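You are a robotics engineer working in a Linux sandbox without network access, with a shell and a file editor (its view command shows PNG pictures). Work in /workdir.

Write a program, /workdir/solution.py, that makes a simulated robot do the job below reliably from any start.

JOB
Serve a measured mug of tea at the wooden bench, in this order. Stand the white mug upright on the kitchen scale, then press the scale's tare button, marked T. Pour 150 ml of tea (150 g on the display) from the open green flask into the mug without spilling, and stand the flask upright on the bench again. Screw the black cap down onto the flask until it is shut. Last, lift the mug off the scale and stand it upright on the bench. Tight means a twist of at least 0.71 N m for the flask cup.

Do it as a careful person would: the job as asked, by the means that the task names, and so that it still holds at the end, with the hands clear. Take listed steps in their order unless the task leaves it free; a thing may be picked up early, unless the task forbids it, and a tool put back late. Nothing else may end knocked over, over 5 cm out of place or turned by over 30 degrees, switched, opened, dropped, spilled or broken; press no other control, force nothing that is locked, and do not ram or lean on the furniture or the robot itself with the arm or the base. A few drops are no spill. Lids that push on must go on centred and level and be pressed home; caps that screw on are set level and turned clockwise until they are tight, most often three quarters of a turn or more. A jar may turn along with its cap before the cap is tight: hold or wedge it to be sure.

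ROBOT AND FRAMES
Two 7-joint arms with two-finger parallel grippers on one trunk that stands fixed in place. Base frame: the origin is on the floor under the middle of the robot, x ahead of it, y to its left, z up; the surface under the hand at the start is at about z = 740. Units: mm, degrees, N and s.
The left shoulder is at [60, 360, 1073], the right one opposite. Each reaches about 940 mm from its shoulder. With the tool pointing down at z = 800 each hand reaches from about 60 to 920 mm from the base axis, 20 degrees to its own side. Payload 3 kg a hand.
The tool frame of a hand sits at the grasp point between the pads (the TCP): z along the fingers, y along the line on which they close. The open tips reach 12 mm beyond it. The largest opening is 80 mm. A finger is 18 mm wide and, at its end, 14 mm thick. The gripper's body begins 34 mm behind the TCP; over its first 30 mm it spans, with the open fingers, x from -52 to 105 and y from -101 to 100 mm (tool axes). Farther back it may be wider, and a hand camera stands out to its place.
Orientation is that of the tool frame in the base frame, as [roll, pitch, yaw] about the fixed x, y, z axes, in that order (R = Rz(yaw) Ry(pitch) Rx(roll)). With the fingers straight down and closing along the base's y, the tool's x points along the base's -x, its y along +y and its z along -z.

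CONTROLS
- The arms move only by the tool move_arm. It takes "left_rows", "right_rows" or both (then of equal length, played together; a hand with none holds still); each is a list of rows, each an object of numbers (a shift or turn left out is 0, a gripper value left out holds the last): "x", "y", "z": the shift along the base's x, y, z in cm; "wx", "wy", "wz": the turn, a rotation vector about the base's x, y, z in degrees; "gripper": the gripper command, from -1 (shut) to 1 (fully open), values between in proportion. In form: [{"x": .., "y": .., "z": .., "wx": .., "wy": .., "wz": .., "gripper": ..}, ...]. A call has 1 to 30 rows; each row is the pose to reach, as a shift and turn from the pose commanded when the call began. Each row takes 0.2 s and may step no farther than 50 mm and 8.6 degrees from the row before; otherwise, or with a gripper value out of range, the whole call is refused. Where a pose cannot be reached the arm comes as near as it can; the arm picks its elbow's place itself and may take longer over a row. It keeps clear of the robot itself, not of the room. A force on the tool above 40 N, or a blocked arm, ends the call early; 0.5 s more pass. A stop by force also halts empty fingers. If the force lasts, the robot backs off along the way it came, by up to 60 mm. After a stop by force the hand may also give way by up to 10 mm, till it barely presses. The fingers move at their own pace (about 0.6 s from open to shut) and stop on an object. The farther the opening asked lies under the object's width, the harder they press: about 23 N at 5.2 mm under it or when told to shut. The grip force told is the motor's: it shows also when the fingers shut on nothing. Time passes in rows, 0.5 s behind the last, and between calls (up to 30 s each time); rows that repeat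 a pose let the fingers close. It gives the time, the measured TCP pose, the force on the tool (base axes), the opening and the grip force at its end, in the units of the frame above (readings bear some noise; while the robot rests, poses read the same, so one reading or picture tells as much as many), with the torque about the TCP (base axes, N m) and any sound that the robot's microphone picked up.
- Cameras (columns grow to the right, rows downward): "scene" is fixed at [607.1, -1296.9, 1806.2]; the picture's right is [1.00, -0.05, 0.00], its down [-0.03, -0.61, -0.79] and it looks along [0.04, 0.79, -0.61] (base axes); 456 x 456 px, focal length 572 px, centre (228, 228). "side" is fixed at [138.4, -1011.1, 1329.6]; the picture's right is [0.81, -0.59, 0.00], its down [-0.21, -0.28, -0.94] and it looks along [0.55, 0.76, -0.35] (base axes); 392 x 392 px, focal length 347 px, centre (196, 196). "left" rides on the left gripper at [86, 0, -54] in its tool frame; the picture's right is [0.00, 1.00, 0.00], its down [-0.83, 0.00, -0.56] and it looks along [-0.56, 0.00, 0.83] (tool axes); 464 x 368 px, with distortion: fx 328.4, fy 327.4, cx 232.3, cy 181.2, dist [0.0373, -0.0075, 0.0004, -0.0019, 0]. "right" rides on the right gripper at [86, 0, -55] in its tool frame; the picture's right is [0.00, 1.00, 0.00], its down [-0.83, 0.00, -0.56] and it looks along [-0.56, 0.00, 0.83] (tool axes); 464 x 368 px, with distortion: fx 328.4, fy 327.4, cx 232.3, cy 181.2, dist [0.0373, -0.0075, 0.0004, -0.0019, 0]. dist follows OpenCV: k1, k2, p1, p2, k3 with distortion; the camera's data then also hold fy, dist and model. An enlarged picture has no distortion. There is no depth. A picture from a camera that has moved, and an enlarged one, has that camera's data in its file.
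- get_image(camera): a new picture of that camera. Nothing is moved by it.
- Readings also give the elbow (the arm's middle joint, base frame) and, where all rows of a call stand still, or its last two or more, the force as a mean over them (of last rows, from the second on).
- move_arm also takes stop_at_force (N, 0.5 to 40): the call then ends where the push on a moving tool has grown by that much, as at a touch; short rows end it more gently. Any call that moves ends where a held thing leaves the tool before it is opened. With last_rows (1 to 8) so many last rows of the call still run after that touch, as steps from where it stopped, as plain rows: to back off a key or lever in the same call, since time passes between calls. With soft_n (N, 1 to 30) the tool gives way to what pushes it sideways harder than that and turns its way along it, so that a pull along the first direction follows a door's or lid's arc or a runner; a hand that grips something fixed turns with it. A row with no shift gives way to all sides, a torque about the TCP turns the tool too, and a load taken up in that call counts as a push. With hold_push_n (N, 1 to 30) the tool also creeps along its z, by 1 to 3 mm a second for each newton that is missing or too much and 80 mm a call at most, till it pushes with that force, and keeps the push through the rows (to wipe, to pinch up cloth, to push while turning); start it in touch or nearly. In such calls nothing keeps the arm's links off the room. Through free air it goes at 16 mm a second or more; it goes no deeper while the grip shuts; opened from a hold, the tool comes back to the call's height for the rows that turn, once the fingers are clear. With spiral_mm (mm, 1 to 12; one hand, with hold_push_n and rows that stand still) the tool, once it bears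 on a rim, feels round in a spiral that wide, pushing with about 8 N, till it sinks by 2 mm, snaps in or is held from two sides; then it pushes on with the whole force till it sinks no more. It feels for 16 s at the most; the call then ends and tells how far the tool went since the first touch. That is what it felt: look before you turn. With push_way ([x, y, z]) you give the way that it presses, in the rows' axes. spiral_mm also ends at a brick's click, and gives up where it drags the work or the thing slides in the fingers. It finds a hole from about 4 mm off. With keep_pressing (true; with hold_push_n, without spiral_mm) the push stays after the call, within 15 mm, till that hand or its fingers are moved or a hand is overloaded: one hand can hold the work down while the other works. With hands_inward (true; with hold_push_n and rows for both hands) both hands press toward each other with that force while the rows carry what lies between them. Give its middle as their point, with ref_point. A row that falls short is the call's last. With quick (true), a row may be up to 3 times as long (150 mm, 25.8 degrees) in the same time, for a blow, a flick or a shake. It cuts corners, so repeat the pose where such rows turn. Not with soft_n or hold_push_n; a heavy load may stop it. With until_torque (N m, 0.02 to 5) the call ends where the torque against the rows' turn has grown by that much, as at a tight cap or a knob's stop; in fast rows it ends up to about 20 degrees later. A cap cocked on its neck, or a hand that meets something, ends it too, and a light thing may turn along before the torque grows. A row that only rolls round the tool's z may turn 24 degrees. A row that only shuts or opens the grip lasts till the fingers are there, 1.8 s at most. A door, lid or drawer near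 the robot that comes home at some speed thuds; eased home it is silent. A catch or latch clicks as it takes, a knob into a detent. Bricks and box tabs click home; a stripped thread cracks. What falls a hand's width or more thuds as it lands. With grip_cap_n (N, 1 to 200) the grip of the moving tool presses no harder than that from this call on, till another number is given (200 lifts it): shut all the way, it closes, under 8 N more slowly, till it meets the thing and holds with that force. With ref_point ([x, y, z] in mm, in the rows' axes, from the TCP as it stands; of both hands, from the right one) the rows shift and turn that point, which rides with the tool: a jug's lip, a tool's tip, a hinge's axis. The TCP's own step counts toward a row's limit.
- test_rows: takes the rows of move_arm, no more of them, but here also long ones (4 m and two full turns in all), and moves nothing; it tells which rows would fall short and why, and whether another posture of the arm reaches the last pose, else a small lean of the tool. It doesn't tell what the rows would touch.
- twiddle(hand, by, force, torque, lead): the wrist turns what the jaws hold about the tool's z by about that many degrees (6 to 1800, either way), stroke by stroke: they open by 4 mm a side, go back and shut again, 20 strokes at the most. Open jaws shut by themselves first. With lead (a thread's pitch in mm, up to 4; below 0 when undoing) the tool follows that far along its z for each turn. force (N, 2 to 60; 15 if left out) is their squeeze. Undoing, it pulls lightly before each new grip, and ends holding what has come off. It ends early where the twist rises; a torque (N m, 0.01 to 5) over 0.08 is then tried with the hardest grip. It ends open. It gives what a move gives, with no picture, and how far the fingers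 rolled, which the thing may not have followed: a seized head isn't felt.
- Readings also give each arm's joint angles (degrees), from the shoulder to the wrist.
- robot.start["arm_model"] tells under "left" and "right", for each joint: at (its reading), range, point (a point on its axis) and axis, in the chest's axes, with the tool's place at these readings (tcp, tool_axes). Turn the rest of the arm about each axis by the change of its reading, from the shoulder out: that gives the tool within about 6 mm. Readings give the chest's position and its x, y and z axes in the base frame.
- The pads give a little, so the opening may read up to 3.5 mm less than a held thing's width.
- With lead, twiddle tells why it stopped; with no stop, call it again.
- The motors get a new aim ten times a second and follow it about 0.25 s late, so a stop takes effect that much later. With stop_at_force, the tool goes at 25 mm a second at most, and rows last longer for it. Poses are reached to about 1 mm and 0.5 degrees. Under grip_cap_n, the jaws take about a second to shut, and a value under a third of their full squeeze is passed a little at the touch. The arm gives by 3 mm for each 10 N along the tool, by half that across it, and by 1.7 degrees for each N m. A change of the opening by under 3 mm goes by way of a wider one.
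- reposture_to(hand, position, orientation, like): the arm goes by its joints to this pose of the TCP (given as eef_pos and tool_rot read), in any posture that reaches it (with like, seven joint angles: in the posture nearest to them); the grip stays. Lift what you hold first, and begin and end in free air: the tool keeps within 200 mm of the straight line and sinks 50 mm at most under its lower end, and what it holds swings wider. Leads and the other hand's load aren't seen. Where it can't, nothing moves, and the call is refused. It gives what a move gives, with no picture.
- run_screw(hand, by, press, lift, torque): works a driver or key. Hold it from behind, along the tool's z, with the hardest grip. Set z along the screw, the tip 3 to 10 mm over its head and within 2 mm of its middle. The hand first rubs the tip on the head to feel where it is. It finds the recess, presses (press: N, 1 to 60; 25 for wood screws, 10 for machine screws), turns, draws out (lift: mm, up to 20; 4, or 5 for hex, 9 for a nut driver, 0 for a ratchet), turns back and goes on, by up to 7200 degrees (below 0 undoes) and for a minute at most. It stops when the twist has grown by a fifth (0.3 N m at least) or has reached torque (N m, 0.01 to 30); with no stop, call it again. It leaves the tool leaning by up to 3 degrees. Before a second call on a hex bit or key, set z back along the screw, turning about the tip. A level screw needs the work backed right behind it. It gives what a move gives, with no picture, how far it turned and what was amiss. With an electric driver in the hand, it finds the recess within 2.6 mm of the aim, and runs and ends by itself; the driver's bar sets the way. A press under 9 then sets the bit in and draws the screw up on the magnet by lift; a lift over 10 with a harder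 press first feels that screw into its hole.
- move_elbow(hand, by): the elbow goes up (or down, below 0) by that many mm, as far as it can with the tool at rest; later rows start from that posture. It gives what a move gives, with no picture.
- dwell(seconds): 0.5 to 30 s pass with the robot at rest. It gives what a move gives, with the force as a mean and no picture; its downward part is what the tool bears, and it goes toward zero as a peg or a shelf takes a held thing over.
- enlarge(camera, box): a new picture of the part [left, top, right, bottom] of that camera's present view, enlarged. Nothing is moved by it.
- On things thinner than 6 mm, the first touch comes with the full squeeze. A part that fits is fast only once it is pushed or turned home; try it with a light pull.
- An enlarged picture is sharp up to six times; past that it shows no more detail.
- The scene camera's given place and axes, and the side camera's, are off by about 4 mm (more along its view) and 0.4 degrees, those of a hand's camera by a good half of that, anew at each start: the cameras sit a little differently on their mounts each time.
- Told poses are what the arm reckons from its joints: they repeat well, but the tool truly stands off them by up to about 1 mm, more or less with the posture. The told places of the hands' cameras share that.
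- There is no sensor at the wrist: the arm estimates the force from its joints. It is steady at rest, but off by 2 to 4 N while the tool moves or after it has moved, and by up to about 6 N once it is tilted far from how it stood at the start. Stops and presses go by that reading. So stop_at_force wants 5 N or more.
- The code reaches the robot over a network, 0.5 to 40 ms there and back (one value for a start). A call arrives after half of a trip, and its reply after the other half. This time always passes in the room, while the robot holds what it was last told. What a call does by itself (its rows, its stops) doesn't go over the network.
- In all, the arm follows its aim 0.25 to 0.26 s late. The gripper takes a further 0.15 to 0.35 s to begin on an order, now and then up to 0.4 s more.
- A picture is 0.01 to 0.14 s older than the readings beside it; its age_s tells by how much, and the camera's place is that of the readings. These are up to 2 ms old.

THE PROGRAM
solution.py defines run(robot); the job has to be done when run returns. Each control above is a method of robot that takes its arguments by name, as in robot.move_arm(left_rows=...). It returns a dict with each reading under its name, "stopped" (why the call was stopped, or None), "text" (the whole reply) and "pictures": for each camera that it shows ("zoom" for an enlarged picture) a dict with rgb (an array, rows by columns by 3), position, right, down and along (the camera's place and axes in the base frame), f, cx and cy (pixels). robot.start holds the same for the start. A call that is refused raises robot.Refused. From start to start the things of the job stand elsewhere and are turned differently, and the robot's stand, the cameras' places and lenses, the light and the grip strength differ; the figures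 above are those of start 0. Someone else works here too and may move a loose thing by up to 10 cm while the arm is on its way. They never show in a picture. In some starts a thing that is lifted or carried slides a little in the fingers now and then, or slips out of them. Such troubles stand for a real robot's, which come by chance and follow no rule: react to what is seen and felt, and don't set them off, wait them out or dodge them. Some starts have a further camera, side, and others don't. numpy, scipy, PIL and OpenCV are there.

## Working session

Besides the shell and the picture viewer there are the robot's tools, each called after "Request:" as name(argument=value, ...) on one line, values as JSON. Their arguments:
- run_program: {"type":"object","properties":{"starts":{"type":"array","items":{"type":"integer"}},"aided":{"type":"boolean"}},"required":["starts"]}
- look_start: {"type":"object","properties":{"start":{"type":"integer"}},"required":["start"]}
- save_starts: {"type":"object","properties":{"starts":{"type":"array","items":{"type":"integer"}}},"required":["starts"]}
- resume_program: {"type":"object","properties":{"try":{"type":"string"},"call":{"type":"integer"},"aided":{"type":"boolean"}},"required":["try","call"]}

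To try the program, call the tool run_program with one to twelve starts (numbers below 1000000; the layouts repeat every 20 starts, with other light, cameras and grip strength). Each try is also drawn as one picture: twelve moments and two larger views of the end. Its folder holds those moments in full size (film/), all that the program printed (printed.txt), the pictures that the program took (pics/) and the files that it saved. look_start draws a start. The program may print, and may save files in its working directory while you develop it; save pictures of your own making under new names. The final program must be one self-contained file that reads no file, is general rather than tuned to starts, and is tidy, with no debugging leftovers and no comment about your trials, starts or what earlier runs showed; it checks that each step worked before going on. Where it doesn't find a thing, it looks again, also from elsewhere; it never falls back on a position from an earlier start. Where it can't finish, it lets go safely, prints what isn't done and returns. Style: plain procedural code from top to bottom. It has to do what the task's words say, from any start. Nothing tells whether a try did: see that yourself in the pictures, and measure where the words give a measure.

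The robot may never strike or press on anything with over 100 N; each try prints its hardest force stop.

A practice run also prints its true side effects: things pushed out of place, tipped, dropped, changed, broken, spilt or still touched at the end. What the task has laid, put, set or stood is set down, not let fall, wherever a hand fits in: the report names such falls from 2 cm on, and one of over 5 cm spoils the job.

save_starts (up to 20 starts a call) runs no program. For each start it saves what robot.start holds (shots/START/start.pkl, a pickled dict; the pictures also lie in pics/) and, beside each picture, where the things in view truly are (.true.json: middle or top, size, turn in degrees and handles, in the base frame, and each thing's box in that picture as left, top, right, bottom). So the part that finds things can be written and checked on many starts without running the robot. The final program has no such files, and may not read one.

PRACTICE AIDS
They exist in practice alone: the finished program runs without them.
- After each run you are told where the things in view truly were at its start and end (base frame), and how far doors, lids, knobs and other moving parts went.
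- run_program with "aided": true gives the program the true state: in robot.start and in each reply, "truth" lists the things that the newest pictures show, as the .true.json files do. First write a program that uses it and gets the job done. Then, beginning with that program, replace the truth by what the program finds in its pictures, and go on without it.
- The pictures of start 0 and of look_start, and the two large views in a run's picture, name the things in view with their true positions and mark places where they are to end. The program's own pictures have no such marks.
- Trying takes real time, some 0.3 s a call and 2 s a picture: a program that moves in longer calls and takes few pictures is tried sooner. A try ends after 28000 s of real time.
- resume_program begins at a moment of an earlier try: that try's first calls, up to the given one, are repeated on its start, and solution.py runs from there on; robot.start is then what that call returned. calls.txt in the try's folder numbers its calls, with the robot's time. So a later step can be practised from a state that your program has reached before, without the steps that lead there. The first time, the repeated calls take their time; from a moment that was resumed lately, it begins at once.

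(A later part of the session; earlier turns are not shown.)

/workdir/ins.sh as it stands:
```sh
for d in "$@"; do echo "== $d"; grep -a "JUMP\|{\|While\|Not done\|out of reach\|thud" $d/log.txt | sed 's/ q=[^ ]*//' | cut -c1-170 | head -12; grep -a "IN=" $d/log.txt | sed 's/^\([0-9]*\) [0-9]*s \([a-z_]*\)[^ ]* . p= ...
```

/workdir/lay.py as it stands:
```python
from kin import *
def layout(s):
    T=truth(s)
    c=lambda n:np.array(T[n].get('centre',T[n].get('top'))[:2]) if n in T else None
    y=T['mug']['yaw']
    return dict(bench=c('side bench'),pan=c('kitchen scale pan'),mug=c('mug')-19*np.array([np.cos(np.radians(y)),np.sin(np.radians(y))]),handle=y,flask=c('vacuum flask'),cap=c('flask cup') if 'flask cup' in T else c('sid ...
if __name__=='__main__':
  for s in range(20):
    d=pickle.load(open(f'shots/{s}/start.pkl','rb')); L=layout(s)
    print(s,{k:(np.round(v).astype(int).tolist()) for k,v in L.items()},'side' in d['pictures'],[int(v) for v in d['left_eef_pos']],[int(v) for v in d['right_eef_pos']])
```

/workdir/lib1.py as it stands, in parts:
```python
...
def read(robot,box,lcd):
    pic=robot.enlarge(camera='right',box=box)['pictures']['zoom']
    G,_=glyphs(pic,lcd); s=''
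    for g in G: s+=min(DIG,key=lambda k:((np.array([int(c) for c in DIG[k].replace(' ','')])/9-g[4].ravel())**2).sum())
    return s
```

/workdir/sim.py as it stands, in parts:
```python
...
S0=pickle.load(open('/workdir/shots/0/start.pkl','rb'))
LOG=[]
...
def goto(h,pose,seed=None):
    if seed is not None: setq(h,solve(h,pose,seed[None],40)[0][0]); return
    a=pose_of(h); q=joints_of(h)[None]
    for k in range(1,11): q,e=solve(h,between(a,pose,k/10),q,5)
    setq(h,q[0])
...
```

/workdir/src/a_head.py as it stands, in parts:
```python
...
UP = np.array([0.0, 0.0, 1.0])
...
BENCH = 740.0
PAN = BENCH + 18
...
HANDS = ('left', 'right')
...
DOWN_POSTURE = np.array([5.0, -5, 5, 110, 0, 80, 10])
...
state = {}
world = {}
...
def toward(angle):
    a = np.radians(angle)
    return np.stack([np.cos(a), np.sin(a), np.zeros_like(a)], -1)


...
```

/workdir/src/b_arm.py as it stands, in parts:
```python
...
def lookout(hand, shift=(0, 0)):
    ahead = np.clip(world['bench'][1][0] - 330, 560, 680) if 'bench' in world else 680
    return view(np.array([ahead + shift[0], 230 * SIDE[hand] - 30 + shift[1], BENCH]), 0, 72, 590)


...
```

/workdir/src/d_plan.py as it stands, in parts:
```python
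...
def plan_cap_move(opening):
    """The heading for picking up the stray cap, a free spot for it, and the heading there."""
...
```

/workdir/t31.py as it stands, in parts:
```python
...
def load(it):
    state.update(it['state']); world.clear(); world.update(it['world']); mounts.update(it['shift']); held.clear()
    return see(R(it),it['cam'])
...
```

```bash
cd /workdir; for d in runs/031_*; do echo $d $(grep -ac "since the first" $d/log.txt) $(grep -a "tighten" $d/log.txt | grep -av "tighten/grip" | sed 's/.* p=[^,]*,[^,]*,\([0-9]*\).* q=[^ ]*,\([-0-9]*\) .*HOLD=\([^ ]*\) w[^ ]* fy[^ ]* \(t[0-9]*\) cy\([^ ]*\)\.0 .*/z\1,q\2,H\3,\4,c\5/'); done; sh ins.sh runs/031_* | cut -c1-260
```

```text
runs/031_start122 0 z980,q-130,H3,-1,t0,c133 z978,q2,H3,-1,t0,c133 z982,q1,H3,-1,t0,c133 z981,q-131,H3,-1,t0,c-7 z978,q2,H3,-1,t0,c-7 z982,q1,H3,-1,t0,c-7 z983,q-86,H3,0,t0,c-89 z983,q-90,H3,-0,t0,c-89
runs/031_start124 0 z980,q-132,H4,-0,t0,c-73 z978,q3,H3,-0,t0,c-73 z982,q3,H3,-0,t0,c-73 z980,q-131,H3,-0,t0,c147 z979,q4,H3,-0,t0,c147 z982,q3,H3,-0,t0,c147 z983,q-103,H3,0,t0,c52 z983,q-120,H3,0,t0,c52
runs/031_start125 0 z980,q-132,H3,-0,t0,c-73 z979,q3,H3,0,t0,c-73 z982,q3,H3,0,t0,c-73 z981,q-132,H3,0,t0,c147 z979,q3,H3,0,t0,c147 z982,q4,H3,0,t0,c147 z982,q-85,H4,0,t0,c69 z983,q-91,H3,-1,t0,c69
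runs/031_start126 0 z981,q-132,H4,0,t0,c-33 z978,q4,H4,1,t0,c-33 z982,q3,H4,1,t0,c-33 z980,q-132,H4,1,t0,c-173 z978,q4,H4,1,t0,c-173 z982,q4,H4,1,t0,c-173 z982,q-108,H4,1,t0,c92 z982,q-123,H4,1,t0,c92
runs/031_start127 0 z980,q-140,H3,-0,t0,c-72 z978,q-0,H3,0,t0,c-72 z982,q-0,H3,0,t0,c-72 z981,q-140,H3,-0,t0,c148 z978,q-0,H3,0,t0,c148 z982,q-0,H3,0,t0,c148 z982,q-48,H3,0,t0,c59 z982,q-51,H3,1,t0,c58
runs/031_start128 0 z980,q-135,H3,-0,t0,c-75 z978,q2,H3,-0,t0,c-75 z982,q2,H3,-0,t0,c-75 z981,q-136,H3,0,t0,c145 z978,q2,H3,-0,t0,c146 z982,q2,H3,-0,t0,c146 z982,q-39,H3,-0,t0,c63 z982,q-44,H3,-0,t0,c62
runs/031_start129 0 z980,q-133,H3,0,t0,c-70 z978,q3,H3,0,t0,c-70 z982,q2,H3,-0,t0,c-70 z980,q-133,H3,0,t0,c150 z979,q3,H3,-0,t0,c150 z982,q3,H3,-0,t0,c150 z981,q-97,H3,0,t0,c56 z982,q-103,H2,-0,t0,c55
runs/031_start130 0 z981,q-139,H3,1,t0,c-77 z978,q1,H3,1,t0,c-77 z982,q1,H3,1,t0,c-77 z980,q-138,H2,1,t0,c143 z977,q1,H3,1,t0,c144 z982,q1,H3,1,t0,c144 z983,q-66,H4,1,t0,c61 z983,q-69,H4,1,t0,c61
runs/031_start131 0
runs/031_start139 0 z980,q-140,H4,0,t0,c-26 z979,q0,H3,-0,t0,c-26 z982,q-1,H3,-0,t0,c-26 z981,q-140,H4,0,t0,c-166 z978,q0,H3,-0,t0,c-166 z982,q0,H3,-0,t0,c-166 z983,q-52,H4,0,t0,c110 z984,q-68,H3,-0,t0,c110
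== runs/031_start122
PRINT While trying to screw the cap on: the cap has slipped out of the fingers.
   JUMP cap [574. 209. 777.] -> [549. 237. 777.] yaw 132.0 tilt 90
   JUMP cap [549. 237. 777.] -> [524. 266. 777.] yaw 132.0 tilt 90
231 245s close_flask/ready_cap/move_cap l p=581,314,878 F=0,0,2 w=80.0 [left hand out of reach, approached as far as the arm can: row 1]
237 254s close_flask/ready_cap/move_cap l p=541,280,810 F=-0,-1,2 w=73.7 IN=-19,1,15 tilt=90 [left hand out of reach, approached as far as the arm can: row 1]
239 256s close_flask/ready_cap/move_cap l p=592,289,821 F=0,0,1 w=73.7 IN=-18,1,15 tilt=118 [left hand out of reach, approached as far as the arm can: row 1]
241 259s close_flask/ready_cap/move_cap l p=625,290,827 F=1,1,-1 w=73.7 IN=-19,1,15 tilt=138 [left hand out of reach, approached as far as the arm can: row 1]
PRINT While trying to screw the cap on: the cap has slipped out of the fingers.
258 298s close_flask/ready_cap/move_cap l p=630,305,898 F=-1,-0,1 w=80.0 [left hand out of reach, approached as far as the arm can: row 1]
264 308s close_flask/ready_cap/move_cap l p=621,254,830 F=1,2,0 w=73.3 IN=9,0,27 tilt=180 [left hand out of reach, approached as far as the arm can: row 1]
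266 310s close_flask/ready_cap/move_cap l p=617,260,829 F=0,1,-1 w=73.3 IN=10,1,26 tilt=152 [left hand out of reach, approached as far as the arm can: row 1]
268 313s close_flask/ready_cap/move_cap l p=612,265,824 F=-0,2,-1 w=73.3 IN=10,0,26 tilt=132 [left hand out of reach, approached as far as the arm can: row 1]
| -9,-49,29#14(t2,z848) | -9,-0,4#59(t0,z919) -12,0,4#67(t20,z926) | 0,1,6#208(t0,z808) -9,-60,163#210(t90,z940) -19,1,15#236(t90,z810) -59,13,21#242(t180,z828) 9,0,27#263(t180,z830) -17,1,13#291(t90,z810) -1,1,6#330(t0,z809) | -11,-45,28#371(t1,z849) 
== runs/031_start124
| 22,41,23#15(t2,z848) | -8,-1,3#59(t0,z919) | -0,0,6#215(t1,z808) | 21,42,23#254(t2,z849) 
== runs/031_start125
   JUMP mug [ 817. -160.  806.] -> [ 814. -163.  805.] yaw 25.0 tilt 0
| -16,40,28#15(t4,z844) | -8,0,3#65(t0,z921) -13,-0,3#68(t1,z920) -17,1,3#186(t0,z923) | -0,-0,6#226(t0,z809) | -17,39,22#265(t2,z842) 
== runs/031_start126
| 17,44,22#16(t2,z843) 17,43,27#20(t2,z845) | -8,-0,3#62(t0,z919) | -0,-0,7#215(t0,z808) | 17,40,21#254(t2,z843) 
== runs/031_start127
| 14,46,22#15(t2,z843) | -9,0,2#60(t0,z920) | -1,0,6#212(t0,z809) | 17,42,22#250(t2,z843) 
== runs/031_start128
   JUMP mug [ 636. -486.  787.] -> [ 653. -487.  787.] yaw -74.0 tilt 0
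   JUMP mug [ 653. -487.  787.] -> [ 657. -488.  787.] yaw -73.0 tilt 0
   JUMP mug [ 657. -488.  787.] -> [ 736. -493.  787.] yaw -66.0 tilt 0
PRINT While trying to stand the mug on the scale: the mug has moved by 87 mm.
| -17,-40,22#24(t2,z843) | -8,-1,3#72(t1,z920) | -1,0,6#231(t0,z809) | -17,41,22#268(t2,z843) 
== runs/031_start129
| -17,-43,22#14(t2,z844) | -8,0,3#59(t0,z920) | 0,-0,6#216(t1,z809) | -14,35,30#257(t3,z848) 
== runs/031_start130
PRINT While trying to pour the tea: the flask has slid in the fingers.
   JUMP flask [542. 117. 867.] -> [530. 108. 866.] yaw -37.0 tilt 0
| 15,-45,21#14(t2,z843) | -8,-0,2#63(t0,z920) | -9,0,3#76(t0,z990) | -9,-1,3#98(t0,z919) -16,0,3#109(t60,z886) -21,-1,3#207(t0,z924) | 0,0,6#252(t0,z808) | 14,-46,22#292(t2,z843) 
== runs/031_start131
222 203s close_flask/seat_cap/travel l p=619,300,1089 F=0,-2,-2 w=59.0 IN=-379,-175,314 tilt=90 [stopped: stopped in row 13 (left hand): the held thing left the tool; the
PRINT While trying to screw the cap on: the cap has slipped out of the fingers.
   JUMP cap [978.  85. 777.] -> [949. 131. 777.] yaw -38.0 tilt 90
   JUMP cap [949. 131. 777.] -> [923. 152. 777.] yaw -38.0 tilt 90
PRINT While trying to screw the cap on: no room or reach to move the cap.
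PRINT While trying to screw the cap on: the cap is not to be seen where it should be.
PRINT While trying to screw the cap on: the cap is not to be seen where it should be.
PRINT While trying to screw the cap on: no room or reach to move the cap.
PRINT While trying to screw the cap on: the cap is not to be seen where it should be.
PRINT While trying to screw the cap on: the cap is not to be seen where it should be.
PRINT While trying to screw the cap on: the cap is not to be seen where it should be.
PRINT While trying to screw the cap on: the cap is not to be seen where it should be.
| 14,48,22#14(t2,z842) | -9,0,4#60(t0,z919) | -1,1,6#220(t0,z809) -379,-175,314#222(t90,z1089) 
== runs/031_start139
| -7,-50,27#16(t2,z849) | -9,-0,2#60(t1,z920) | 1,0,6#211(t1,z809) | -17,-40,22#252(t2,z843) 
```

```bash
cd /workdir; n=$(grep -an "slipped out" runs/031_start131/log.txt | head -1 | cut -d: -f1); sed -n "$((n-3)),$((n+62))p" runs/031_start131/log.txt | sed 's/close_flask//' | grep -av "FIND flask\|FIND scale\|FIND mug\|pic .* survey\|pic .* /survey" | cut -c1-170
```

```text
221 pic left /take_cap/lift/check_load/check_load
   LOAD cap s=0.41 [-3.   0.  -1.5]
222 203s /seat_cap/travel l p=619,300,1089 F=0,-2,-2 w=59.0 q=3,2,3,114,0,64,-0 IN=-379,-175,314 tilt=90 [stopped: stopped in row 13 (left hand): the held thing left the 
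PRINT While trying to screw the cap on: the cap has slipped out of the fingers.
223 204s clear_hands/let_go/grip r p=538,104,825 F=-0,-3,4 w=80.0 q=70,47,-13,112,-119,70,-14
   JUMP cap [978.  85. 777.] -> [949. 131. 777.] yaw -38.0 tilt 90
224 206s clear_hands/let_go r p=458,98,825 F=0,-3,2 w=80.0 q=75,43,-10,120,-114,77,-13
225 208s clear_hands/park/travel/move l p=565,201,1226 F=0,0,-4 w=80.0 q=8,5,8,87,3,103,17
226 210s clear_hands/park/travel r p=458,97,1025 F=-1,-2,3 w=80.0 q=75,13,-12,131,-114,71,-31
227 213s clear_hands/park/travel/move r p=640,-229,1150 F=0,1,4 w=80.0 q=53,-4,-26,133,-114,66,-46
228 216s clear_hands/park/swing r p=565,-260,1226 F=-1,-1,1 w=80.0 q=13,3,-3,90,3,103,10
   FIND cap s=0.51 [917. 159. 740.] e=43
   FIND cap s=0.51 [917. 159. 740.] e=43
233 232s /ready_cap/travel/move l p=852,174,888 F=-3,-0,-3 w=80.0 q=9,55,6,65,-6,47,2
   JUMP cap [949. 131. 777.] -> [923. 152. 777.] yaw -38.0 tilt 90
234 pic left /ready_cap
235 236s /ready_cap/park/travel/move l p=565,201,1227 F=1,-0,-5 w=80.0 q=9,5,8,87,4,103,17
PRINT While trying to screw the cap on: no room or reach to move the cap.
236 237s clear_hands/park/travel/move l p=565,200,1226 F=0,-1,-3 w=80.0 q=9,6,8,86,4,104,17
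237 238s clear_hands/park/travel/move r p=566,-260,1225 F=2,1,-0 w=80.0 q=13,3,-3,89,3,103,10
   FIND cap s=0.52 [695. -57. 758.] e=309
   FIND cap s=0.51 [695. -57. 758.] e=309
242 252s /ready_cap/travel l p=664,-37,961 F=-1,-2,-0 w=80.0 q=23,38,14,80,-10,63,5
243 253s /ready_cap/travel/move l p=664,-36,918 F=1,-0,-1 w=80.0 q=23,40,14,83,-11,57,5
244 pic left /ready_cap
PRINT While trying to screw the cap on: the cap is not to be seen where it should be.
245 255s clear_hands/let_go/grip l p=664,-36,918 F=-0,-2,-3 w=80.0 q=23,40,14,83,-11,57,5
246 257s clear_hands/let_go l p=663,-36,999 F=1,1,-4 w=80.0 q=22,36,15,79,-9,66,4
247 259s clear_hands/park/travel/move l p=565,200,1226 F=-0,-1,-4 w=80.0 q=9,6,7,87,4,103,17
248 260s clear_hands/park/travel/move r p=565,-260,1226 F=1,1,-0 w=80.0 q=13,3,-3,89,3,103,10
   FIND cap s=0.53 [695. -57. 758.] e=309
   FIND cap s=0.52 [695. -57. 758.] e=309
253 275s /ready_cap/travel l p=663,-37,959 F=1,-2,-3 w=80.0 q=23,38,14,81,-10,63,5
254 276s /ready_cap/travel/move l p=664,-36,920 F=-1,-1,-2 w=80.0 q=23,40,14,83,-10,58,6
255 pic left /ready_cap
PRINT While trying to screw the cap on: the cap is not to be seen where it should be.
256 278s clear_hands/let_go/grip l p=664,-36,920 F=-1,-2,-2 w=80.0 q=23,40,14,83,-10,58,6
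257 280s clear_hands/let_go l p=664,-36,1000 F=0,-2,-2 w=80.0 q=23,36,14,79,-9,67,5
258 282s clear_hands/park/travel/move l p=565,200,1226 F=-0,-2,-3 w=80.0 q=9,6,7,87,4,103,16
259 283s clear_hands/park/travel/move r p=565,-260,1227 F=1,1,-1 w=80.0 q=13,3,-3,90,3,103,10
```

View /workdir/runs/031_start131/film.png

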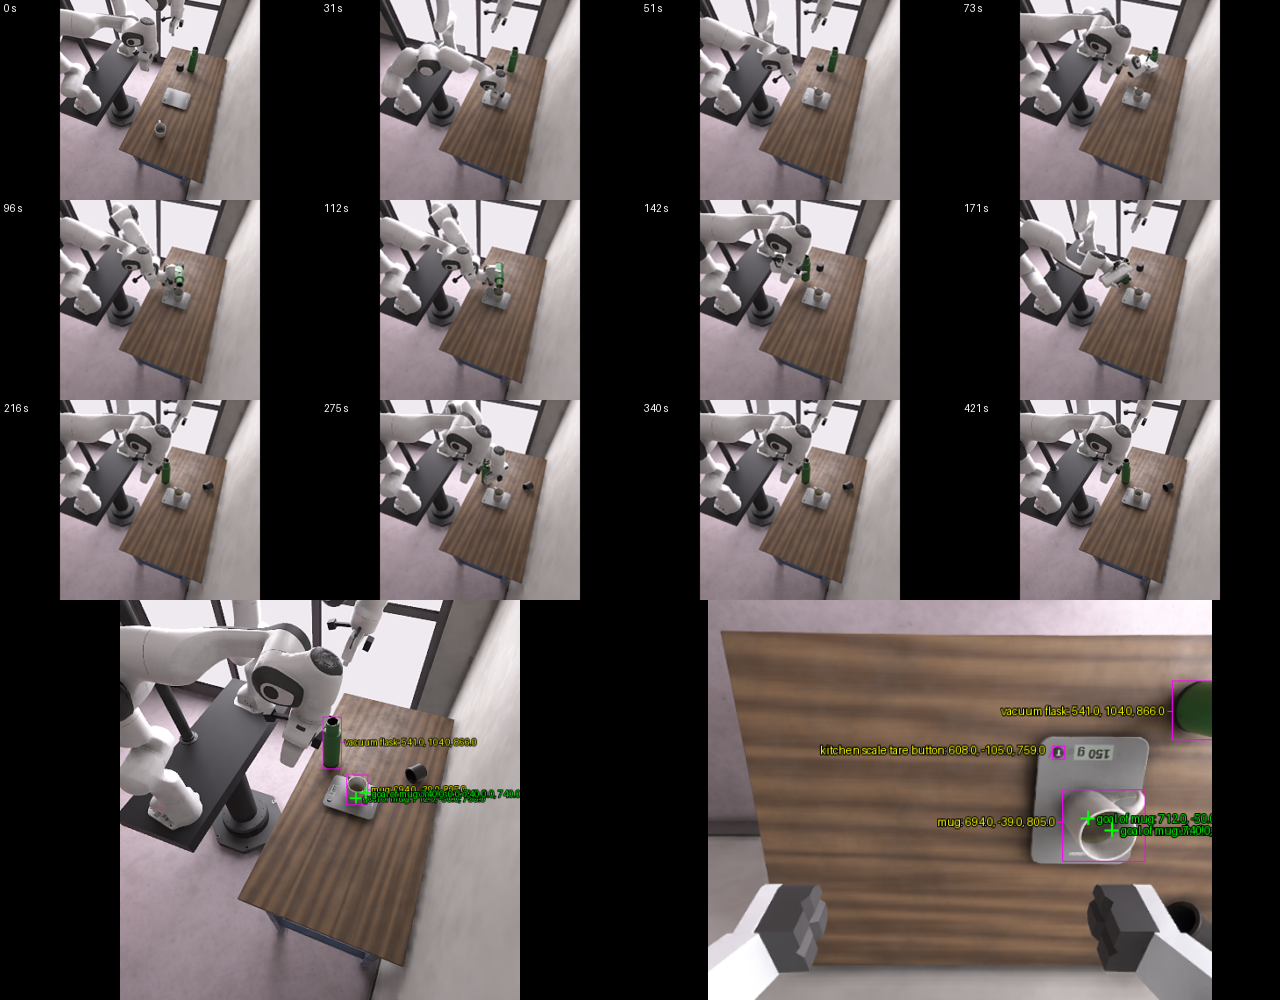

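```bash
cd /workdir && python - <<'E'
import pickle,glob,re,numpy as np
for d in sorted(glob.glob('runs/0*')):
    try: L=open(d+'/log.txt',errors='ignore').read().splitlines(); P=pickle.load(open(d+'/pics.pkl','rb'))
    except Exception: continue
    last=0
    for i,l in enumerate(L):
        m=re.match(r'(\d+) \d+s (\S+) l p=(\S+)',l)
        if m and ('left the tool' in l) and 'cap' in m[2] :
            n=int(m[1]); T=[it['truth']['flask cup'] for it in P if it['n']>n and it['n']<n+16 and 'flask cup' in it['truth']]
            if T: t=T[-1]; print(d[5:],m[2][-22:],m[3],'->',t['centre'],t.get('tilt'),'r=%d'%np.hypot(t['centre'][0]-60,t['centre'][1]-360))
E
cat > t33.py <<'E'
from sim import *
L=layout(11); state.update(S0); z=lambda p,h=BENCH:np.r_[p,h].astype(float)
world.update({'scale':z(L['pan'],PAN),'scale turn':0,'mug':z(L['pan'],PAN),'handle':L['handle'],'flask':z([541,104]),'cap':z(L['cap']),'bench':(L['bench']-[285,585],L['bench']+[285,585])})
for h in HANDS: goto(h,lookout(h),DOWN_POSTURE)
for x,y in ((800,300),(860,300),(920,150),(920,350),(975,300)):
    world['cap']=z([x,y]); o=[]
    for op in [UP,-UP]+list(toward(np.arange(0,360,30.))):
        LOG.clear(); plan_cap_move(op); o.append(min(LOG[0],999))
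    print(x,y,' '.join('%3d'%c for c in o))
E
time python t33.py
```

```text
021_start22 _flask/seat_cap/travel 620,251,1089 -> [620.0, 251.0, 773.0] 0 r=570
021_start26 _flask/seat_cap/travel 449,186,1089 -> [520.0, 267.0, 773.0] 0 r=469
022_start30 _flask/seat_cap/travel 626,276,926 -> [605.0, 313.0, 773.0] 0 r=547
023_start103 _flask/seat_cap/travel 669,251,940 -> [643.0, 196.0, 777.0] 90 r=605
023_start103 eady_cap/move_cap/move 682,328,829 -> [678.0, 354.0, 773.0] 180 r=618
023_start103 eady_cap/move_cap/move 677,334,831 -> [674.0, 299.0, 776.0] 90 r=617
026_start113 _flask/seat_cap/travel 604,281,898 -> [577.0, 317.0, 773.0] 0 r=518
031_start122 _flask/seat_cap/travel 619,250,940 -> [524.0, 266.0, 777.0] 90 r=473
031_start122 eady_cap/move_cap/move 622,283,828 -> [619.0, 250.0, 773.0] 180 r=569
031_start131 _flask/seat_cap/travel 619,300,1089 -> [923.0, 152.0, 777.0] 90 r=887
800 300   5   0   5   5   8  20  45  45  45  45  48   5   5   5
860 300   6   1   6   6   6  77  46  46  46  46  46  37   6   6
920 150  29  26 114 596 999 999 414  48 154 636 999 999 374   8
920 350   7   2   7   7 197 999 261  47  47  47 237 999 221   7
975 300 689 999 230 602 999 999 999 641 270 642 999 999 999 601
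real	0m37.892s
user	0m36.360s
sys	0m1.475s
```

```bash
cd /workdir; wc -l src/*.py; cat build.sh; cat src/a_head.py; cat src/c_see.py
```

```text
  191 src/a_head.py
  194 src/b_arm.py
   42 src/c_fake.py
  341 src/c_see.py
  178 src/d_plan.py
  393 src/e_job.py
   81 src/z_dbg.py
 1420 total
cd /workdir
S="src/a_head.py src/b_arm.py src/c_see.py src/d_plan.py src/e_job.py"
case $1 in
 test) cat $S tests/$2.py src/z_dbg.py > solution.py;;
 dbg) cat $S src/z_dbg.py > solution.py;;
 *) cat $S > solution.py;;
esac
python -m py_compile solution.py && wc -l solution.py
"""Serve a measured mug of tea: mug on the scale, tare, pour, cap the flask, mug on the bench.

The right hand carries the mug by its rim, presses the tare button, reads the display and steadies
the flask. The left hand pours and screws the cap on. Lengths are in mm, angles in degrees.
"""
import re

import cv2
import numpy as np
from scipy.spatial.transform import Rotation

UP = np.array([0.0, 0.0, 1.0])
# Heights of the bench's top and of the scale's pan.
BENCH = 740.0
PAN = BENCH + 18
# Grams of tea, and the twist on the cap in N m.
PORTION, ENOUGH, TOO_MUCH = 150, 147, 160
TIGHT = 1.0
# The gripper command for fingers astride the mug's wall, and the squeeze for carrying the light cap.
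ASTRIDE, GENTLE = -0.1, 10

THINGS = ('flask', 'scale', 'mug', 'cap')
# Round things as cones, with (radius, height) at the foot and at the top. The cup is the cap upside down.
SHAPE = {'mug': ((38, 2), (40, 95)), 'flask': ((38, 2), (38, 190)), 'neck': ((27, 197), (27.3, 253)),
         'cap': ((37.3, 1), (34, 61)), 'cup': ((34, 5), (37.3, 65))}
BORE = {'mug': 35.7, 'neck': 23, 'cup': 29}
HANDLE = np.array([[46, 0, 79], [56, 0, 81], [66, 0, 75], [72, 0, 62], [70, 0, 48], [62, 0, 35], [50, 0, 25]])
# Heights on the flask: its mouth, and the cap's lower edge when it rests on the thread and when it is shut.
MOUTH, LOOSE, SHUT = 253, 203, 199
# Places on the scale, from the middle of its pan, with the display toward -x.
PLATE = np.array([-18.0, 0, 0])
PLATE_HALF = np.array([110.0, 85])
BUTTON = np.array([-104.0, -55, 3])
DISPLAY = np.array([-104.0, 0.5, 0.5])
DISPLAY_HALF = np.array([12.2, 30.5])
# Heights of the grips above the foot of each thing.
RIM_GRIP, POUR_GRIP, HOLD_GRIP, CAP_GRIP = 68, 135, 85, 39
# How far the grasp point stays short of the flask's axis, for the palm to be clear of it.
SHORT = 2

HANDS = ('left', 'right')
OTHER = {'left': 'right', 'right': 'left'}
SIDE = {'left': 1, 'right': -1}
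DOWN_POSTURE = np.array([5.0, -5, 5, 110, 0, 80, 10])
LEVEL_POSTURE = np.array([60.0, 10, -35, 130, -110, 65, -35])
# The gripper's body, camera and wrist as balls (x, y, z, radius) in the tool frame.
GRIPPER = np.array([[0, y, -64, 31] for y in (-72, -36, 0, 36, 72)]
                   + [[86, 0, -54, 28], [50, 0, -70, 22], [-32, 0, -58, 24]]
                   + [[0, y, -120, 46] for y in (-40, 0, 40)] + [[0, 0, -185, 54], [0, 0, -245, 50]], float)
# The forearm as balls (part of the way from wrist to elbow, inward offset, radius).
FOREARM = np.array([[0, 0, 56], [0, 75, 56], [0.18, 80, 48], [0.36, 55, 52], [0.55, 0, 62], [0.8, 0, 70], [1, 0, 80]])
# Edges of the white strip on an open finger, in the tool frame.
FINGER_EDGES = np.array([[[11.2, 48, 6.1], [11.2, 48, -5.4]], [[9.2, 47, -7.4], [-3.8, 47, -7.4]]])
# Held things as balls in the tool frame.
LOAD = {None: np.zeros((0, 4)), 'mug': [[0, -45, 30, 45], [0, 45, 30, 45]], 'cap': [[0, 0, 8, 42]],
        'flask': [[x, 0, SHORT, 41] for x in (-102, -55, -10, 30)] + [[95, 0, SHORT, 30]]}

# The least likeness at which a thing counts as found from above; from near by, somewhat less will do.
SURE = {'flask': 0.28, 'neck': 0.4, 'scale': 0.6, 'mug': 0.6, 'cap': 0.46}
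# The display's signs, as nine rows of six shades of ink.
SIGNS = {'0': '168861 594494 770077 860068 860068 860068 770077 495494 158851',
         '1': '148710 678810 417810 007810 007810 007810 007810 227822 888888',
         '2': '168861 694496 440078 000286 002882 038720 287100 794333 888888',
         '3': '168861 684596 330087 002484 008961 001387 430068 784487 278872',
         '4': '001870 006980 028680 064580 371580 741581 898998 222682 000481',
         '5': '588884 682221 670100 787861 785596 110078 320078 783496 278861',
         '6': '048861 395495 671011 864651 886596 870078 780068 495386 158862',
         '7': '899988 333387 000482 001860 005820 018600 039400 059200 068100',
         '8': '168861 683395 770186 484483 278871 771187 860078 782286 268862',
         '9': '168851 684495 870077 870078 695598 167568 120077 684594 178850',
         'g': '278657 682288 860068 860058 871078 497678 034258 462176 168762'}

state = {}
world = {}
held = {}
mounts = {}


class Trouble(Exception):
    """A step did not come out as it should."""


# ---------------------------------------------------------------- geometry

def toward(angle):
    a = np.radians(angle)
    return np.stack([np.cos(a), np.sin(a), np.zeros_like(a)], -1)


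def bearing(v):
    return np.degrees(np.arctan2(v[..., 1], v[..., 0]))


def wrap(angle):
    return (angle + 180) % 360 - 180


def apart(a, b):
    return np.linalg.norm((a - b)[..., :2], axis=-1)


def off_line(points, a, b):
    """Level distance from the points to the stretch between a and b."""
    way = (b - a) * [1, 1, 0]
    part = np.clip(((points - a) * way).sum(-1) / (way * way).sum(-1), 0, 1)
    return apart(points, a + part[..., None] * way)


def grid(*axes):
    return np.stack(np.meshgrid(*axes, indexing='ij'), -1).reshape(-1, len(axes)).astype(float)


def tool(heading, lean=0, roll=0):
    """Fingers leaning from straight down toward the heading; at roll 0 the camera is behind them."""
    angles = np.stack(np.broadcast_arrays(heading, 180 - np.asarray(lean), roll), -1)
    return Rotation.from_euler('ZYZ', angles, degrees=True)


def level(heading, tip=0):
    """Fingers level with the camera on top, tipped to the right."""
    return tool(heading, 90, 180 + np.asarray(tip))


def back(pose, by):
    return pose[0] - by * pose[1].apply(UP), pose[1]


def above(pose, by):
    return pose[0] + np.multiply.outer(by, UP), pose[1]


def between(a, b, part):
    turn = (b[1] * a[1].inv()).as_rotvec()
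    return a[0] + part * (b[0] - a[0]), Rotation.from_rotvec(part * turn) * a[1]


def view(target, heading, elevation, distance):
    """The tool pose from which a hand's camera looks straight at the target."""
    turn = tool(heading, 56 - np.asarray(elevation))
    ray = turn.apply([-0.56, 0, 0.83]) * np.asarray(distance)[..., None]
    return target - ray - turn.apply([86, 0, -54]), turn


def turned(points, angle):
    return points @ Rotation.from_euler('z', angle, degrees=True).as_matrix().T


def on_scale(place):
    return world['scale'] + turned(place, world['scale turn'])


def off_scale(spots):
    """Level distance from places to the scale's plate."""
    local = turned(spots - on_scale(PLATE), -world['scale turn'])
    return np.linalg.norm(np.maximum(abs(local[:, :2]) - PLATE_HALF, 0), axis=1)


def spot_room(spots, skip):
    """Distance from places on the bench to its edges and to the other things."""
    low, high = world['bench']
    room = np.minimum(np.minimum(spots[:, :2] - low, high - spots[:, :2]).min(1), off_scale(spots))
    for x, y, radius, _ in posts(skip):
        room = np.minimum(room, apart(spots, np.array([x, y, 0])) - radius)
    return room


def posts(skip):
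    """The things in the way, as upright cylinders (x, y, radius, top)."""
    parts = [('flask', world['flask'], 38, 195), ('flask', world['flask'], 28, MOUTH),
             ('cap', world['cap'], 37, 66), ('mug', world['mug'], 40, 95),
             ('handle', world['mug'] + 60 * toward(world['handle']), 17, 85)]
    if 'flask' in skip and is_capped():
        skip += ('cap',)
    return [(p[0], p[1], radius, p[2] + height) for name, p, radius, height in parts if name not in skip]


def is_capped():
    return 'cap' in world and world['cap'][2] > PAN + 50


def is_seated():
    return is_capped() and world['cap'][2] < BENCH + SHUT + 12


def is_on_pan():
    return apart(world['mug'], world['scale']) < 34


def load_of(hand):
    return held['name'] if held.get('hand') == hand else None


# ---------------------------------------------------------------- seeing

def project(picture, points):
    offset = points - picture['position']
    depth = np.maximum(offset @ picture['along'], 1.0)
    x, y = offset @ picture['right'] / depth, offset @ picture['down'] / depth
    k1, k2, p1, p2 = picture.get('dist', np.zeros(4))[:4]
    r = np.minimum(x * x + y * y, 2.0)
    gain = 1 + k1 * r + k2 * r * r + 2 * p1 * y + 2 * p2 * x
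    return np.stack([picture['cx'] + picture['f'] * (x * gain + p2 * r),
                     picture['cy'] + picture.get('fy', picture['f']) * (y * gain + p1 * r)], -1) - 0.5


def reframe(picture, now, then):
    """The picture as if its camera had been carried along from one pose to another."""
    turn = then[1] * now[1].inv()
    axes = {key: turn.apply(picture[key]) for key in ('right', 'down', 'along')}
    return dict(picture, position=then[0] + turn.apply(picture['position'] - now[0]), **axes)


def sample(image, pixels):
    """The image at these pixels; not a number outside it."""
    at = np.resize(np.clip(pixels, -9, 9999).astype(np.float32), (pixels.size // 1000 + 1, 500, 2))
    values = cv2.remap(image, at, None, cv2.INTER_LINEAR, borderValue=(np.nan,) * 4)
    return np.resize(values, pixels.shape[:-1] + image.shape[2:])


def blur(image, by):
    return cv2.GaussianBlur(image.astype(np.float32), (0, 0), by)


def ramp(values, zero, one):
    return np.clip((values - zero) / (one - zero), 0, 1)


def see(robot, camera):
    """A new picture, with maps of its edges and colours, and without the hand's own fingers."""
    picture = dict(call(robot.get_image, camera=camera)['pictures'][camera])
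    red, green, blue = blur(picture['rgb'], 0.8).transpose(2, 0, 1)
    light = red + green + blue + 30
    warm, green = blur((red - blue) / light, 0.7), blur((green - (red + blue) / 2) / light, 0.7)
    split = cv2.threshold(np.uint8(255 * ramp(warm, -0.1, 0.2)), 0, 1, cv2.THRESH_OTSU)[0] * 0.3 / 255 - 0.1
    wood, leaf = ramp(warm, split - 0.02, split + 0.02), ramp(green, 0.025, 0.06)
    shade = np.log(light / np.median(light[warm > split]))
    grey = (1 - wood) * (1 - leaf)
    picture['tone'] = np.dstack([shade, 4 * warm, 4 * green])
    white, black = grey * ramp(shade, -0.5, 0.1), (1 - wood / 2) * (1 - leaf) * ramp(shade, 0.4, 0)
    picture['colour'] = dict(bench=wood, flask=leaf, neck=leaf, scale=grey,
                             mug=white, handle=white, cap=black, cup=black)
    across, down = (cv2.Sobel(picture['tone'], -1, k, 1 - k, scale=1 / 8) for k in (1, 0))
    xx, yy, xy = (blur((a * b).sum(2), 1.2) for a, b in ((across, across), (down, down), (across, down)))
    picture['grain'] = np.dstack([xx - yy, 2 * xy]) / (xx + yy + 4e-4)[..., None]
    if camera in HANDS:
        place, turn = pose_of(camera)
        gap = state[camera + '_grip_width'] / 2
        if camera not in mounts:
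            mounts[camera] = find_mount(picture, place, turn)
        picture['position'] = place + turn.apply(mounts[camera])
        for side in (1, -1):
            finger = grid((-12, 13), (side * (gap - 3), side * (gap + 32)), (-34, 13))
            hide(picture, place + turn.apply(finger))
    return picture


def hide(picture, points):
    """Blank the part of the picture that a body with these corners covers."""
    hull = cv2.convexHull(np.clip(project(picture, points), -4000, 4000).astype(np.int32))
    covered = cv2.fillConvexPoly(np.zeros(picture['rgb'].shape[:2], np.uint8), hull, 1) > 0
    picture['grain'][covered] = picture['tone'][covered] = np.nan


def hide_round(pictures, foot, height):
    ring = foot + 42 * toward(np.arange(0, 360, 30))
    for picture in pictures:
        hide(picture, np.vstack([ring, ring + height * UP]))


def contour(picture, name, feet, turn, count=24):
    """The edges that a thing shows from each foot, as the starts and ends of short strokes."""
    parts = np.linspace(0, 1, count // 3 + 1)
    if name == 'handle':
        lines = [turned(HANDLE, turn)]
    elif name in ('scale', 'panel'):
        middle, half = (PLATE, PLATE_HALF) if name == 'scale' else (DISPLAY, DISPLAY_HALF)
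        corners = turned(middle + np.c_[half * [[1, 1], [1, -1], [-1, -1], [-1, 1], [1, 1]], np.zeros(5)], turn)
        lines = [a + np.outer(0.1 + 0.8 * parts, b - a) for a, b in zip(corners, corners[1:])]
        if name == 'panel':
            lines.append(turned(BUTTON + 9 * toward(np.linspace(0, 360, count)), turn))
    else:
        (r0, h0), (r1, h1) = SHAPE[name]
        eye = picture['position'] - feet[:, None]
        widened = r0 + (r1 - r0) * (eye[..., 2] - h0) / (h1 - h0)
        edge = np.degrees(np.arccos(np.clip(widened / np.hypot(eye[..., 0], eye[..., 1] + 1e-6), -1, 1)))
        ring, radii, heights = np.linspace(0, 360, count + 1), r0 + (r1 - r0) * parts, h0 + (h1 - h0) * parts
        lines = [(-ring, r1, h1), (edge * (1 - 2 * parts), r0, h0), (-edge, radii, heights),
                 (edge, radii[::-1], heights[::-1])] + ([(ring, BORE[name], h1)] if name in BORE else [])
        lines = [toward(bearing(eye) + angle) * np.c_[radius] + np.c_[height] * UP for angle, radius, height in lines]
    lines = [feet[:, None] + line for line in lines]
    return np.hstack([line[:, :-1] for line in lines]), np.hstack([line[:, 1:] for line in lines])


def strokes(picture, starts, ends):
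    """Middles, outward normals and lengths of strokes in the picture."""
    a, b = project(picture, starts), project(picture, ends)
    length = np.linalg.norm(b - a, axis=-1) + 1e-6
    return (a + b) / 2, (b - a)[..., ::-1] * [1, -1] / length[..., None], length


def alignment(picture, middle, normal):
    """From 1 where an edge in the picture runs along a stroke to -1 where one crosses it."""
    grain, x, y = sample(picture['grain'], middle), normal[..., 0], normal[..., 1]
    return grain[..., 0] * (x * x - y * y) + grain[..., 1] * 2 * x * y


def likeness(pictures, name, feet, turn):
    """How well the thing's contour from each foot lies along edges with its colour inside, from 0 to 1."""
    totals = 0
    for picture in pictures:
        middle, normal, length = strokes(picture, *contour(picture, name, feet, turn))
        along = alignment(picture, middle, normal)
        inside = sample(picture['colour'][name], middle - 2.5 * normal * (name != 'handle'))
        if name == 'flask':
            inside -= 0.7 * sample(picture['colour'][name], middle + 3.5 * normal)
        length = np.minimum(length, 30)
        weight = length * np.isfinite(along + inside) / length.sum(1, keepdims=True)
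        totals = totals + np.nansum([weight * along, weight * inside, weight], axis=2)
    along, inside, _ = totals / (np.maximum(totals[2], 0.45) + 0.05)
    return (0.15 + 0.85 * along) * inside + (name == 'handle') * 0.3 * np.maximum(1 - totals[2], 0)


def search(pictures, name, feet, turns=(0,)):
    """The best likeness among the feet and turns, with its foot and turn."""
    scores = np.array([likeness(pictures, name, feet, turn) for turn in turns])
    return scores.max(), feet[scores.max(0).argmax()], turns[scores.max(1).argmax()]


def snap(picture, starts, ends, ways, reach):
    """The shift along the given ways that lays the strokes on the edges within so many pixels."""
    middle, normal, length = strokes(picture, starts, ends)
    offsets = np.arange(-reach, reach + 0.1, 0.25)
    line = middle[:, None] + normal[:, None] * offsets[:, None]
    step = np.linalg.norm(sample(picture['tone'], line + normal[:, None])
                          - sample(picture['tone'], line - normal[:, None]), axis=-1)
    seen = length * np.isfinite(step).all(1)
    step = np.nan_to_num(step) * (1 - 0.4 * (offsets / reach) ** 2)
    found, trust = offsets[step.argmax(1)], seen * ramp(step.max(1), 0.015, 0.1)
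    effect = np.stack([((strokes(picture, starts + way, ends + way)[0] - middle) * normal).sum(1) for way in ways], 1)
    weight = trust
    for spread in (reach, reach / 2, 1.5, 1, 1):
        steps = np.linalg.solve(effect.T @ (effect * weight[:, None]) + np.eye(len(ways)), effect.T @ (weight * found))
        weight = trust / (1 + ((found - effect @ steps) / spread) ** 2) ** 2
    return steps @ ways


def find_mount(picture, place, turn):
    """The true place of a hand's camera in the tool frame, from where the open fingers appear."""
    lines = [place + turn.apply(np.linspace(a, b, 16)[::s] * [1, s, 1]) for a, b in FINGER_EDGES for s in (1, -1)]
    starts, ends = np.vstack([line[:-1] for line in lines]), np.vstack([line[1:] for line in lines])
    shifts = grid(*[range(-8, 9)] * 3)[:, None]
    middle, normal, _ = strokes(picture, starts + shifts, ends + shifts)
    light = blur(picture['rgb'].mean(2), 2)
    step = np.maximum(sample(light, middle + 4 * normal) - sample(light, middle - 4 * normal), 0)
    shift = shifts[(np.nansum(step.reshape(len(shifts), len(lines), -1), 2) + 150).prod(1).argmax(), 0]
    for reach in (4, 2.5):
        shift = shift + snap(picture, starts + shift, ends + shift, np.eye(3), reach)
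    return turn.inv().apply(picture['position'] - shift - place)


def look_down(robot, shift):
    for hand in HANDS:
        if np.linalg.norm(pose_of(hand)[0] - lookout(hand, shift)[0]) > 25:
            glide_on(robot, hand, lookout(hand, shift))
    return [see(robot, hand) for hand in HANDS]


def find_bench(pictures):
    xs, ys = np.arange(200, 1200, 5), np.arange(-800, 800, 5)
    wood = np.any([sample(p['colour']['bench'], project(p, grid(xs, ys, [BENCH]))) > 0.5 for p in pictures], 0)
    wood = wood.reshape(len(xs), len(ys))
    xs, ys = xs[wood.sum(1) > 60], ys[wood.sum(0) > 30]
    if len(xs) > 40 and len(ys) > 80:
        world['bench'] = np.array([xs[0], ys[0]]) + 15, np.array([xs[-1], ys[-1]]) - 15


def find_handle(pictures, foot):
    """Note which way the mug's handle points; where it seems hidden, an earlier sighting stands."""
    hide_round(pictures, foot, 95)
    score, _, turn = search(pictures, 'handle', foot[None], range(0, 360, 5))
    if score > 0.4 or len(pictures) > 1:
        world['handle'] = turn


def find_lay(pictures, foot):
    """How the cap near the foot stands or lies: its likeness, its foot and the way that its opening points."""
    for step in (3, 1):
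        fits = []
        for end in (UP, *toward(np.arange(0, 360, 10.0))):
            turn = Rotation.from_rotvec(90 * np.cross(end, UP), degrees=True)
            middle = foot + (33 if end[2] else 36) * UP, Rotation.identity()
            end_on = [reframe(picture, middle, (33 * UP, turn)) for picture in pictures]
            for shape, opening in (('cap', -end), ('cup', end)):
                score, place, _ = search(end_on, shape, turn.apply(step * grid(range(-7, 8), range(-7, 8), [0])))
                fits.append((score, foot + turn.inv().apply(place), opening))
        score, foot, opening = max(fits, key=lambda fit: fit[0])
    return score, foot, opening


def find_cap_on_flask(pictures):
    """Whether the cap is on the flask. One that has gone over the neck counts as there even if it is not seen."""
    score, foot, _ = search(pictures, 'cap', world['flask'] + grid(*[range(-12, 13, 3)] * 2, range(SHUT, MOUTH + 4, 3)))
    if score > SURE['cap'] or is_seated():
        world['cap'] = world['flask'] + SHUT * UP if is_seated() else foot
        return True
    return False


def find(pictures, name):
    """Search the whole bench for a thing and note its place. Returns whether it is there."""
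    low, high = world['bench']
    feet = grid(range(low[0] - 30, high[0], 6), range(low[1], high[1], 6), [PAN if name == 'scale' else BENCH])
    if name in ('mug', 'cap'):
        feet[off_scale(feet) == 0, 2] = PAN
    score, foot, turn = search(pictures, name, feet, range(-21, 22, 7) if name == 'scale' else [0])
    if score < SURE[name] and name == 'cap':
        score, foot, _ = find_lay(pictures, foot)
    if score < SURE[name]:
        return False
    if name == 'scale':
        world['scale turn'] = turn
    if name == 'mug' and (foot[2] == BENCH or 'handle' not in world):
        find_handle(pictures, foot)
    world[name] = foot
    return True


def survey(robot, *names):
    """Find the things from above, or all of them if none is named; for a missing one, look from elsewhere too."""
    missing, pictures = list(names or THINGS), []
    for shift in ((0, 0), (-90, 140), (60, -140), (-90, -140), (60, 140)):
        pictures += look_down(robot, shift)
        if 'bench' not in world:
            find_bench(pictures)
        for name, height in (('flask', 265), ('scale', 0), ('mug', 95), ('cap', 0)):
            if name in missing:
                if 'bench' not in world or not find(pictures, name):
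                    break
                missing.remove(name)
            if name == 'flask' and 'cap' in missing and find_cap_on_flask(pictures):
                missing.remove('cap')
            if height:
                hide_round(pictures, world[name], height)
        if not missing:
            return
    raise Trouble('the %s cannot be found' % missing[0])


def measure(picture, name, feet, ways):
    """The exact foot of a thing that is near one of the feet."""
    score, foot, turn = search([picture], name, feet, [world['scale turn']])
    if name == 'scale':
        near = foot + grid(*[range(-6, 7, 2)] * 2, [0])
        score, foot, turn = search([picture], name, near, turn + np.array([-3.5, 0, 3.5]))
        world['scale turn'] = turn
    for reach in (6, 3, 3):
        starts, ends = contour(picture, 'panel' if name == 'scale' else name, foot[None], turn, 72)
        foot = foot + snap(picture, starts[0], ends[0], ways, reach)
    if max(score, likeness([picture], name, foot[None], turn)[0]) < 0.6 * SURE[name]:
        raise Trouble('the %s is not to be seen where it should be' % name)
    return foot


def locate(picture, name):
    """Measure a standing thing from near by. Returns how far it is from where it was thought to be."""
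    thing = 'flask' if name == 'neck' else name
    before = world[thing]
    world[thing] = measure(picture, name, before + grid(*[range(-104, 105, 2)] * 2, [0]), np.eye(3)[:2])
    return apart(before, world[thing])


def confirm(picture, name):
    """Measure a standing thing; if it has been moved, the step has to begin anew."""
    moved = locate(picture, name)
    if moved > 18:
        raise Trouble('the %s has moved by %.0f mm' % (name, moved))


def examine_cap(picture):
    """Measure a cap that may have fallen over. Returns the way that its opening points."""
    _, foot, _ = search([picture], 'cap', world['cap'] + grid(*[range(-105, 106, 3)] * 2, [0]))
    score, foot, opening = find_lay([picture], foot)
    if score < 0.8 * SURE['cap']:
        raise Trouble('the cap is not to be seen where it should be')
    world['cap'] = foot
    return opening


def check_load(robot):
    """See how far the held thing has slid down in the fingers; more than a little calls for a new grip."""
    hand, name = held['hand'], held['name']
    picture = reframe(see(robot, hand), pose_of(hand), held['home'])
    side = held['home'][1].apply([0, 1, 0])
    offsets = grid(np.arange(-3, 56, 1.5), range(-3, 4), np.arange(-4.5, 5, 1.5))
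    feet = held['foot'] + offsets @ [-UP, side, np.cross(side, UP)]
    parts = [contour(picture, part, feet, 0) for part in (('flask', 'neck') if name == 'flask' else (name,))]
    middle, normal, length = strokes(picture, *(np.hstack(ends) for ends in zip(*parts)))
    inside, outside = (sample(picture['colour'][name], middle + by * normal) for by in (-8, 8))
    along = alignment(picture, middle, normal)
    length = np.minimum(length, 40) * np.isfinite(along)
    scores = np.nansum(length * (along + 1.5 * (inside - outside)), 1) / (length.sum(1) + 800)
    scores -= 0.002 * (offsets[:, 1:] ** 2).sum(1)
    held['slide'] = max(offsets[scores.argmax(), 0], 0) if scores.max() > 0.1 else 40
    if held['slide'] > 13:
        raise Trouble('the %s has slid in the fingers' % name)


def read_sign(ink):
    shades = 9 * cv2.resize(ink, (6, 9), interpolation=cv2.INTER_AREA).ravel()
    miss, sign = min((np.std(shades - [int(c) for c in rows if c != ' ']), sign) for sign, rows in SIGNS.items())
    return sign if miss < 1.5 else '?'


def read_display(robot):
    """The grams on the display, or None if it shows anything else."""
    zoom = dict(call(robot.enlarge, camera='right', box=world['display box'])['pictures']['zoom'])
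    place, turn = pose_of('right')
    zoom['position'] = place + turn.apply(mounts['right'])
    flat = on_scale(DISPLAY + grid(np.arange(20, -20, -0.25), np.arange(38, -38, -0.25), [0])).reshape(160, 304, 3)
    flat = np.nan_to_num(sample(blur(zoom['rgb'], 0.7), project(zoom, flat)))
    x, y = cv2.minMaxLoc(cv2.blur(2 * flat[..., 1] - flat[..., 0] - flat[..., 2], (244, 98))[49:-49, 122:-122])[3]
    window = flat[y + 3:y + 94, x + 6:x + 238].mean(2)
    ink = 1 - window / np.maximum(cv2.blur(cv2.morphologyEx(window, cv2.MORPH_CLOSE, np.ones((25, 25))), (15, 15)), 1)
    ink = ramp(ink, 0, max(np.percentile(ink, 97), 0.1))
    text = ''
    for x, y, width, height, area in sorted(cv2.connectedComponentsWithStats(np.uint8(ink > 0.55))[2][1:].tolist()):
        if area > 80 and height < 20:
            text += '-'
        elif area > 80:
            for part in np.array_split(ink[y:y + height, x:x + width], max(round(width / height / 0.8), 1), axis=1):
                text += read_sign(part)
    return int(text[:-1]) if re.fullmatch(r'-?\d+g', text) else None
```

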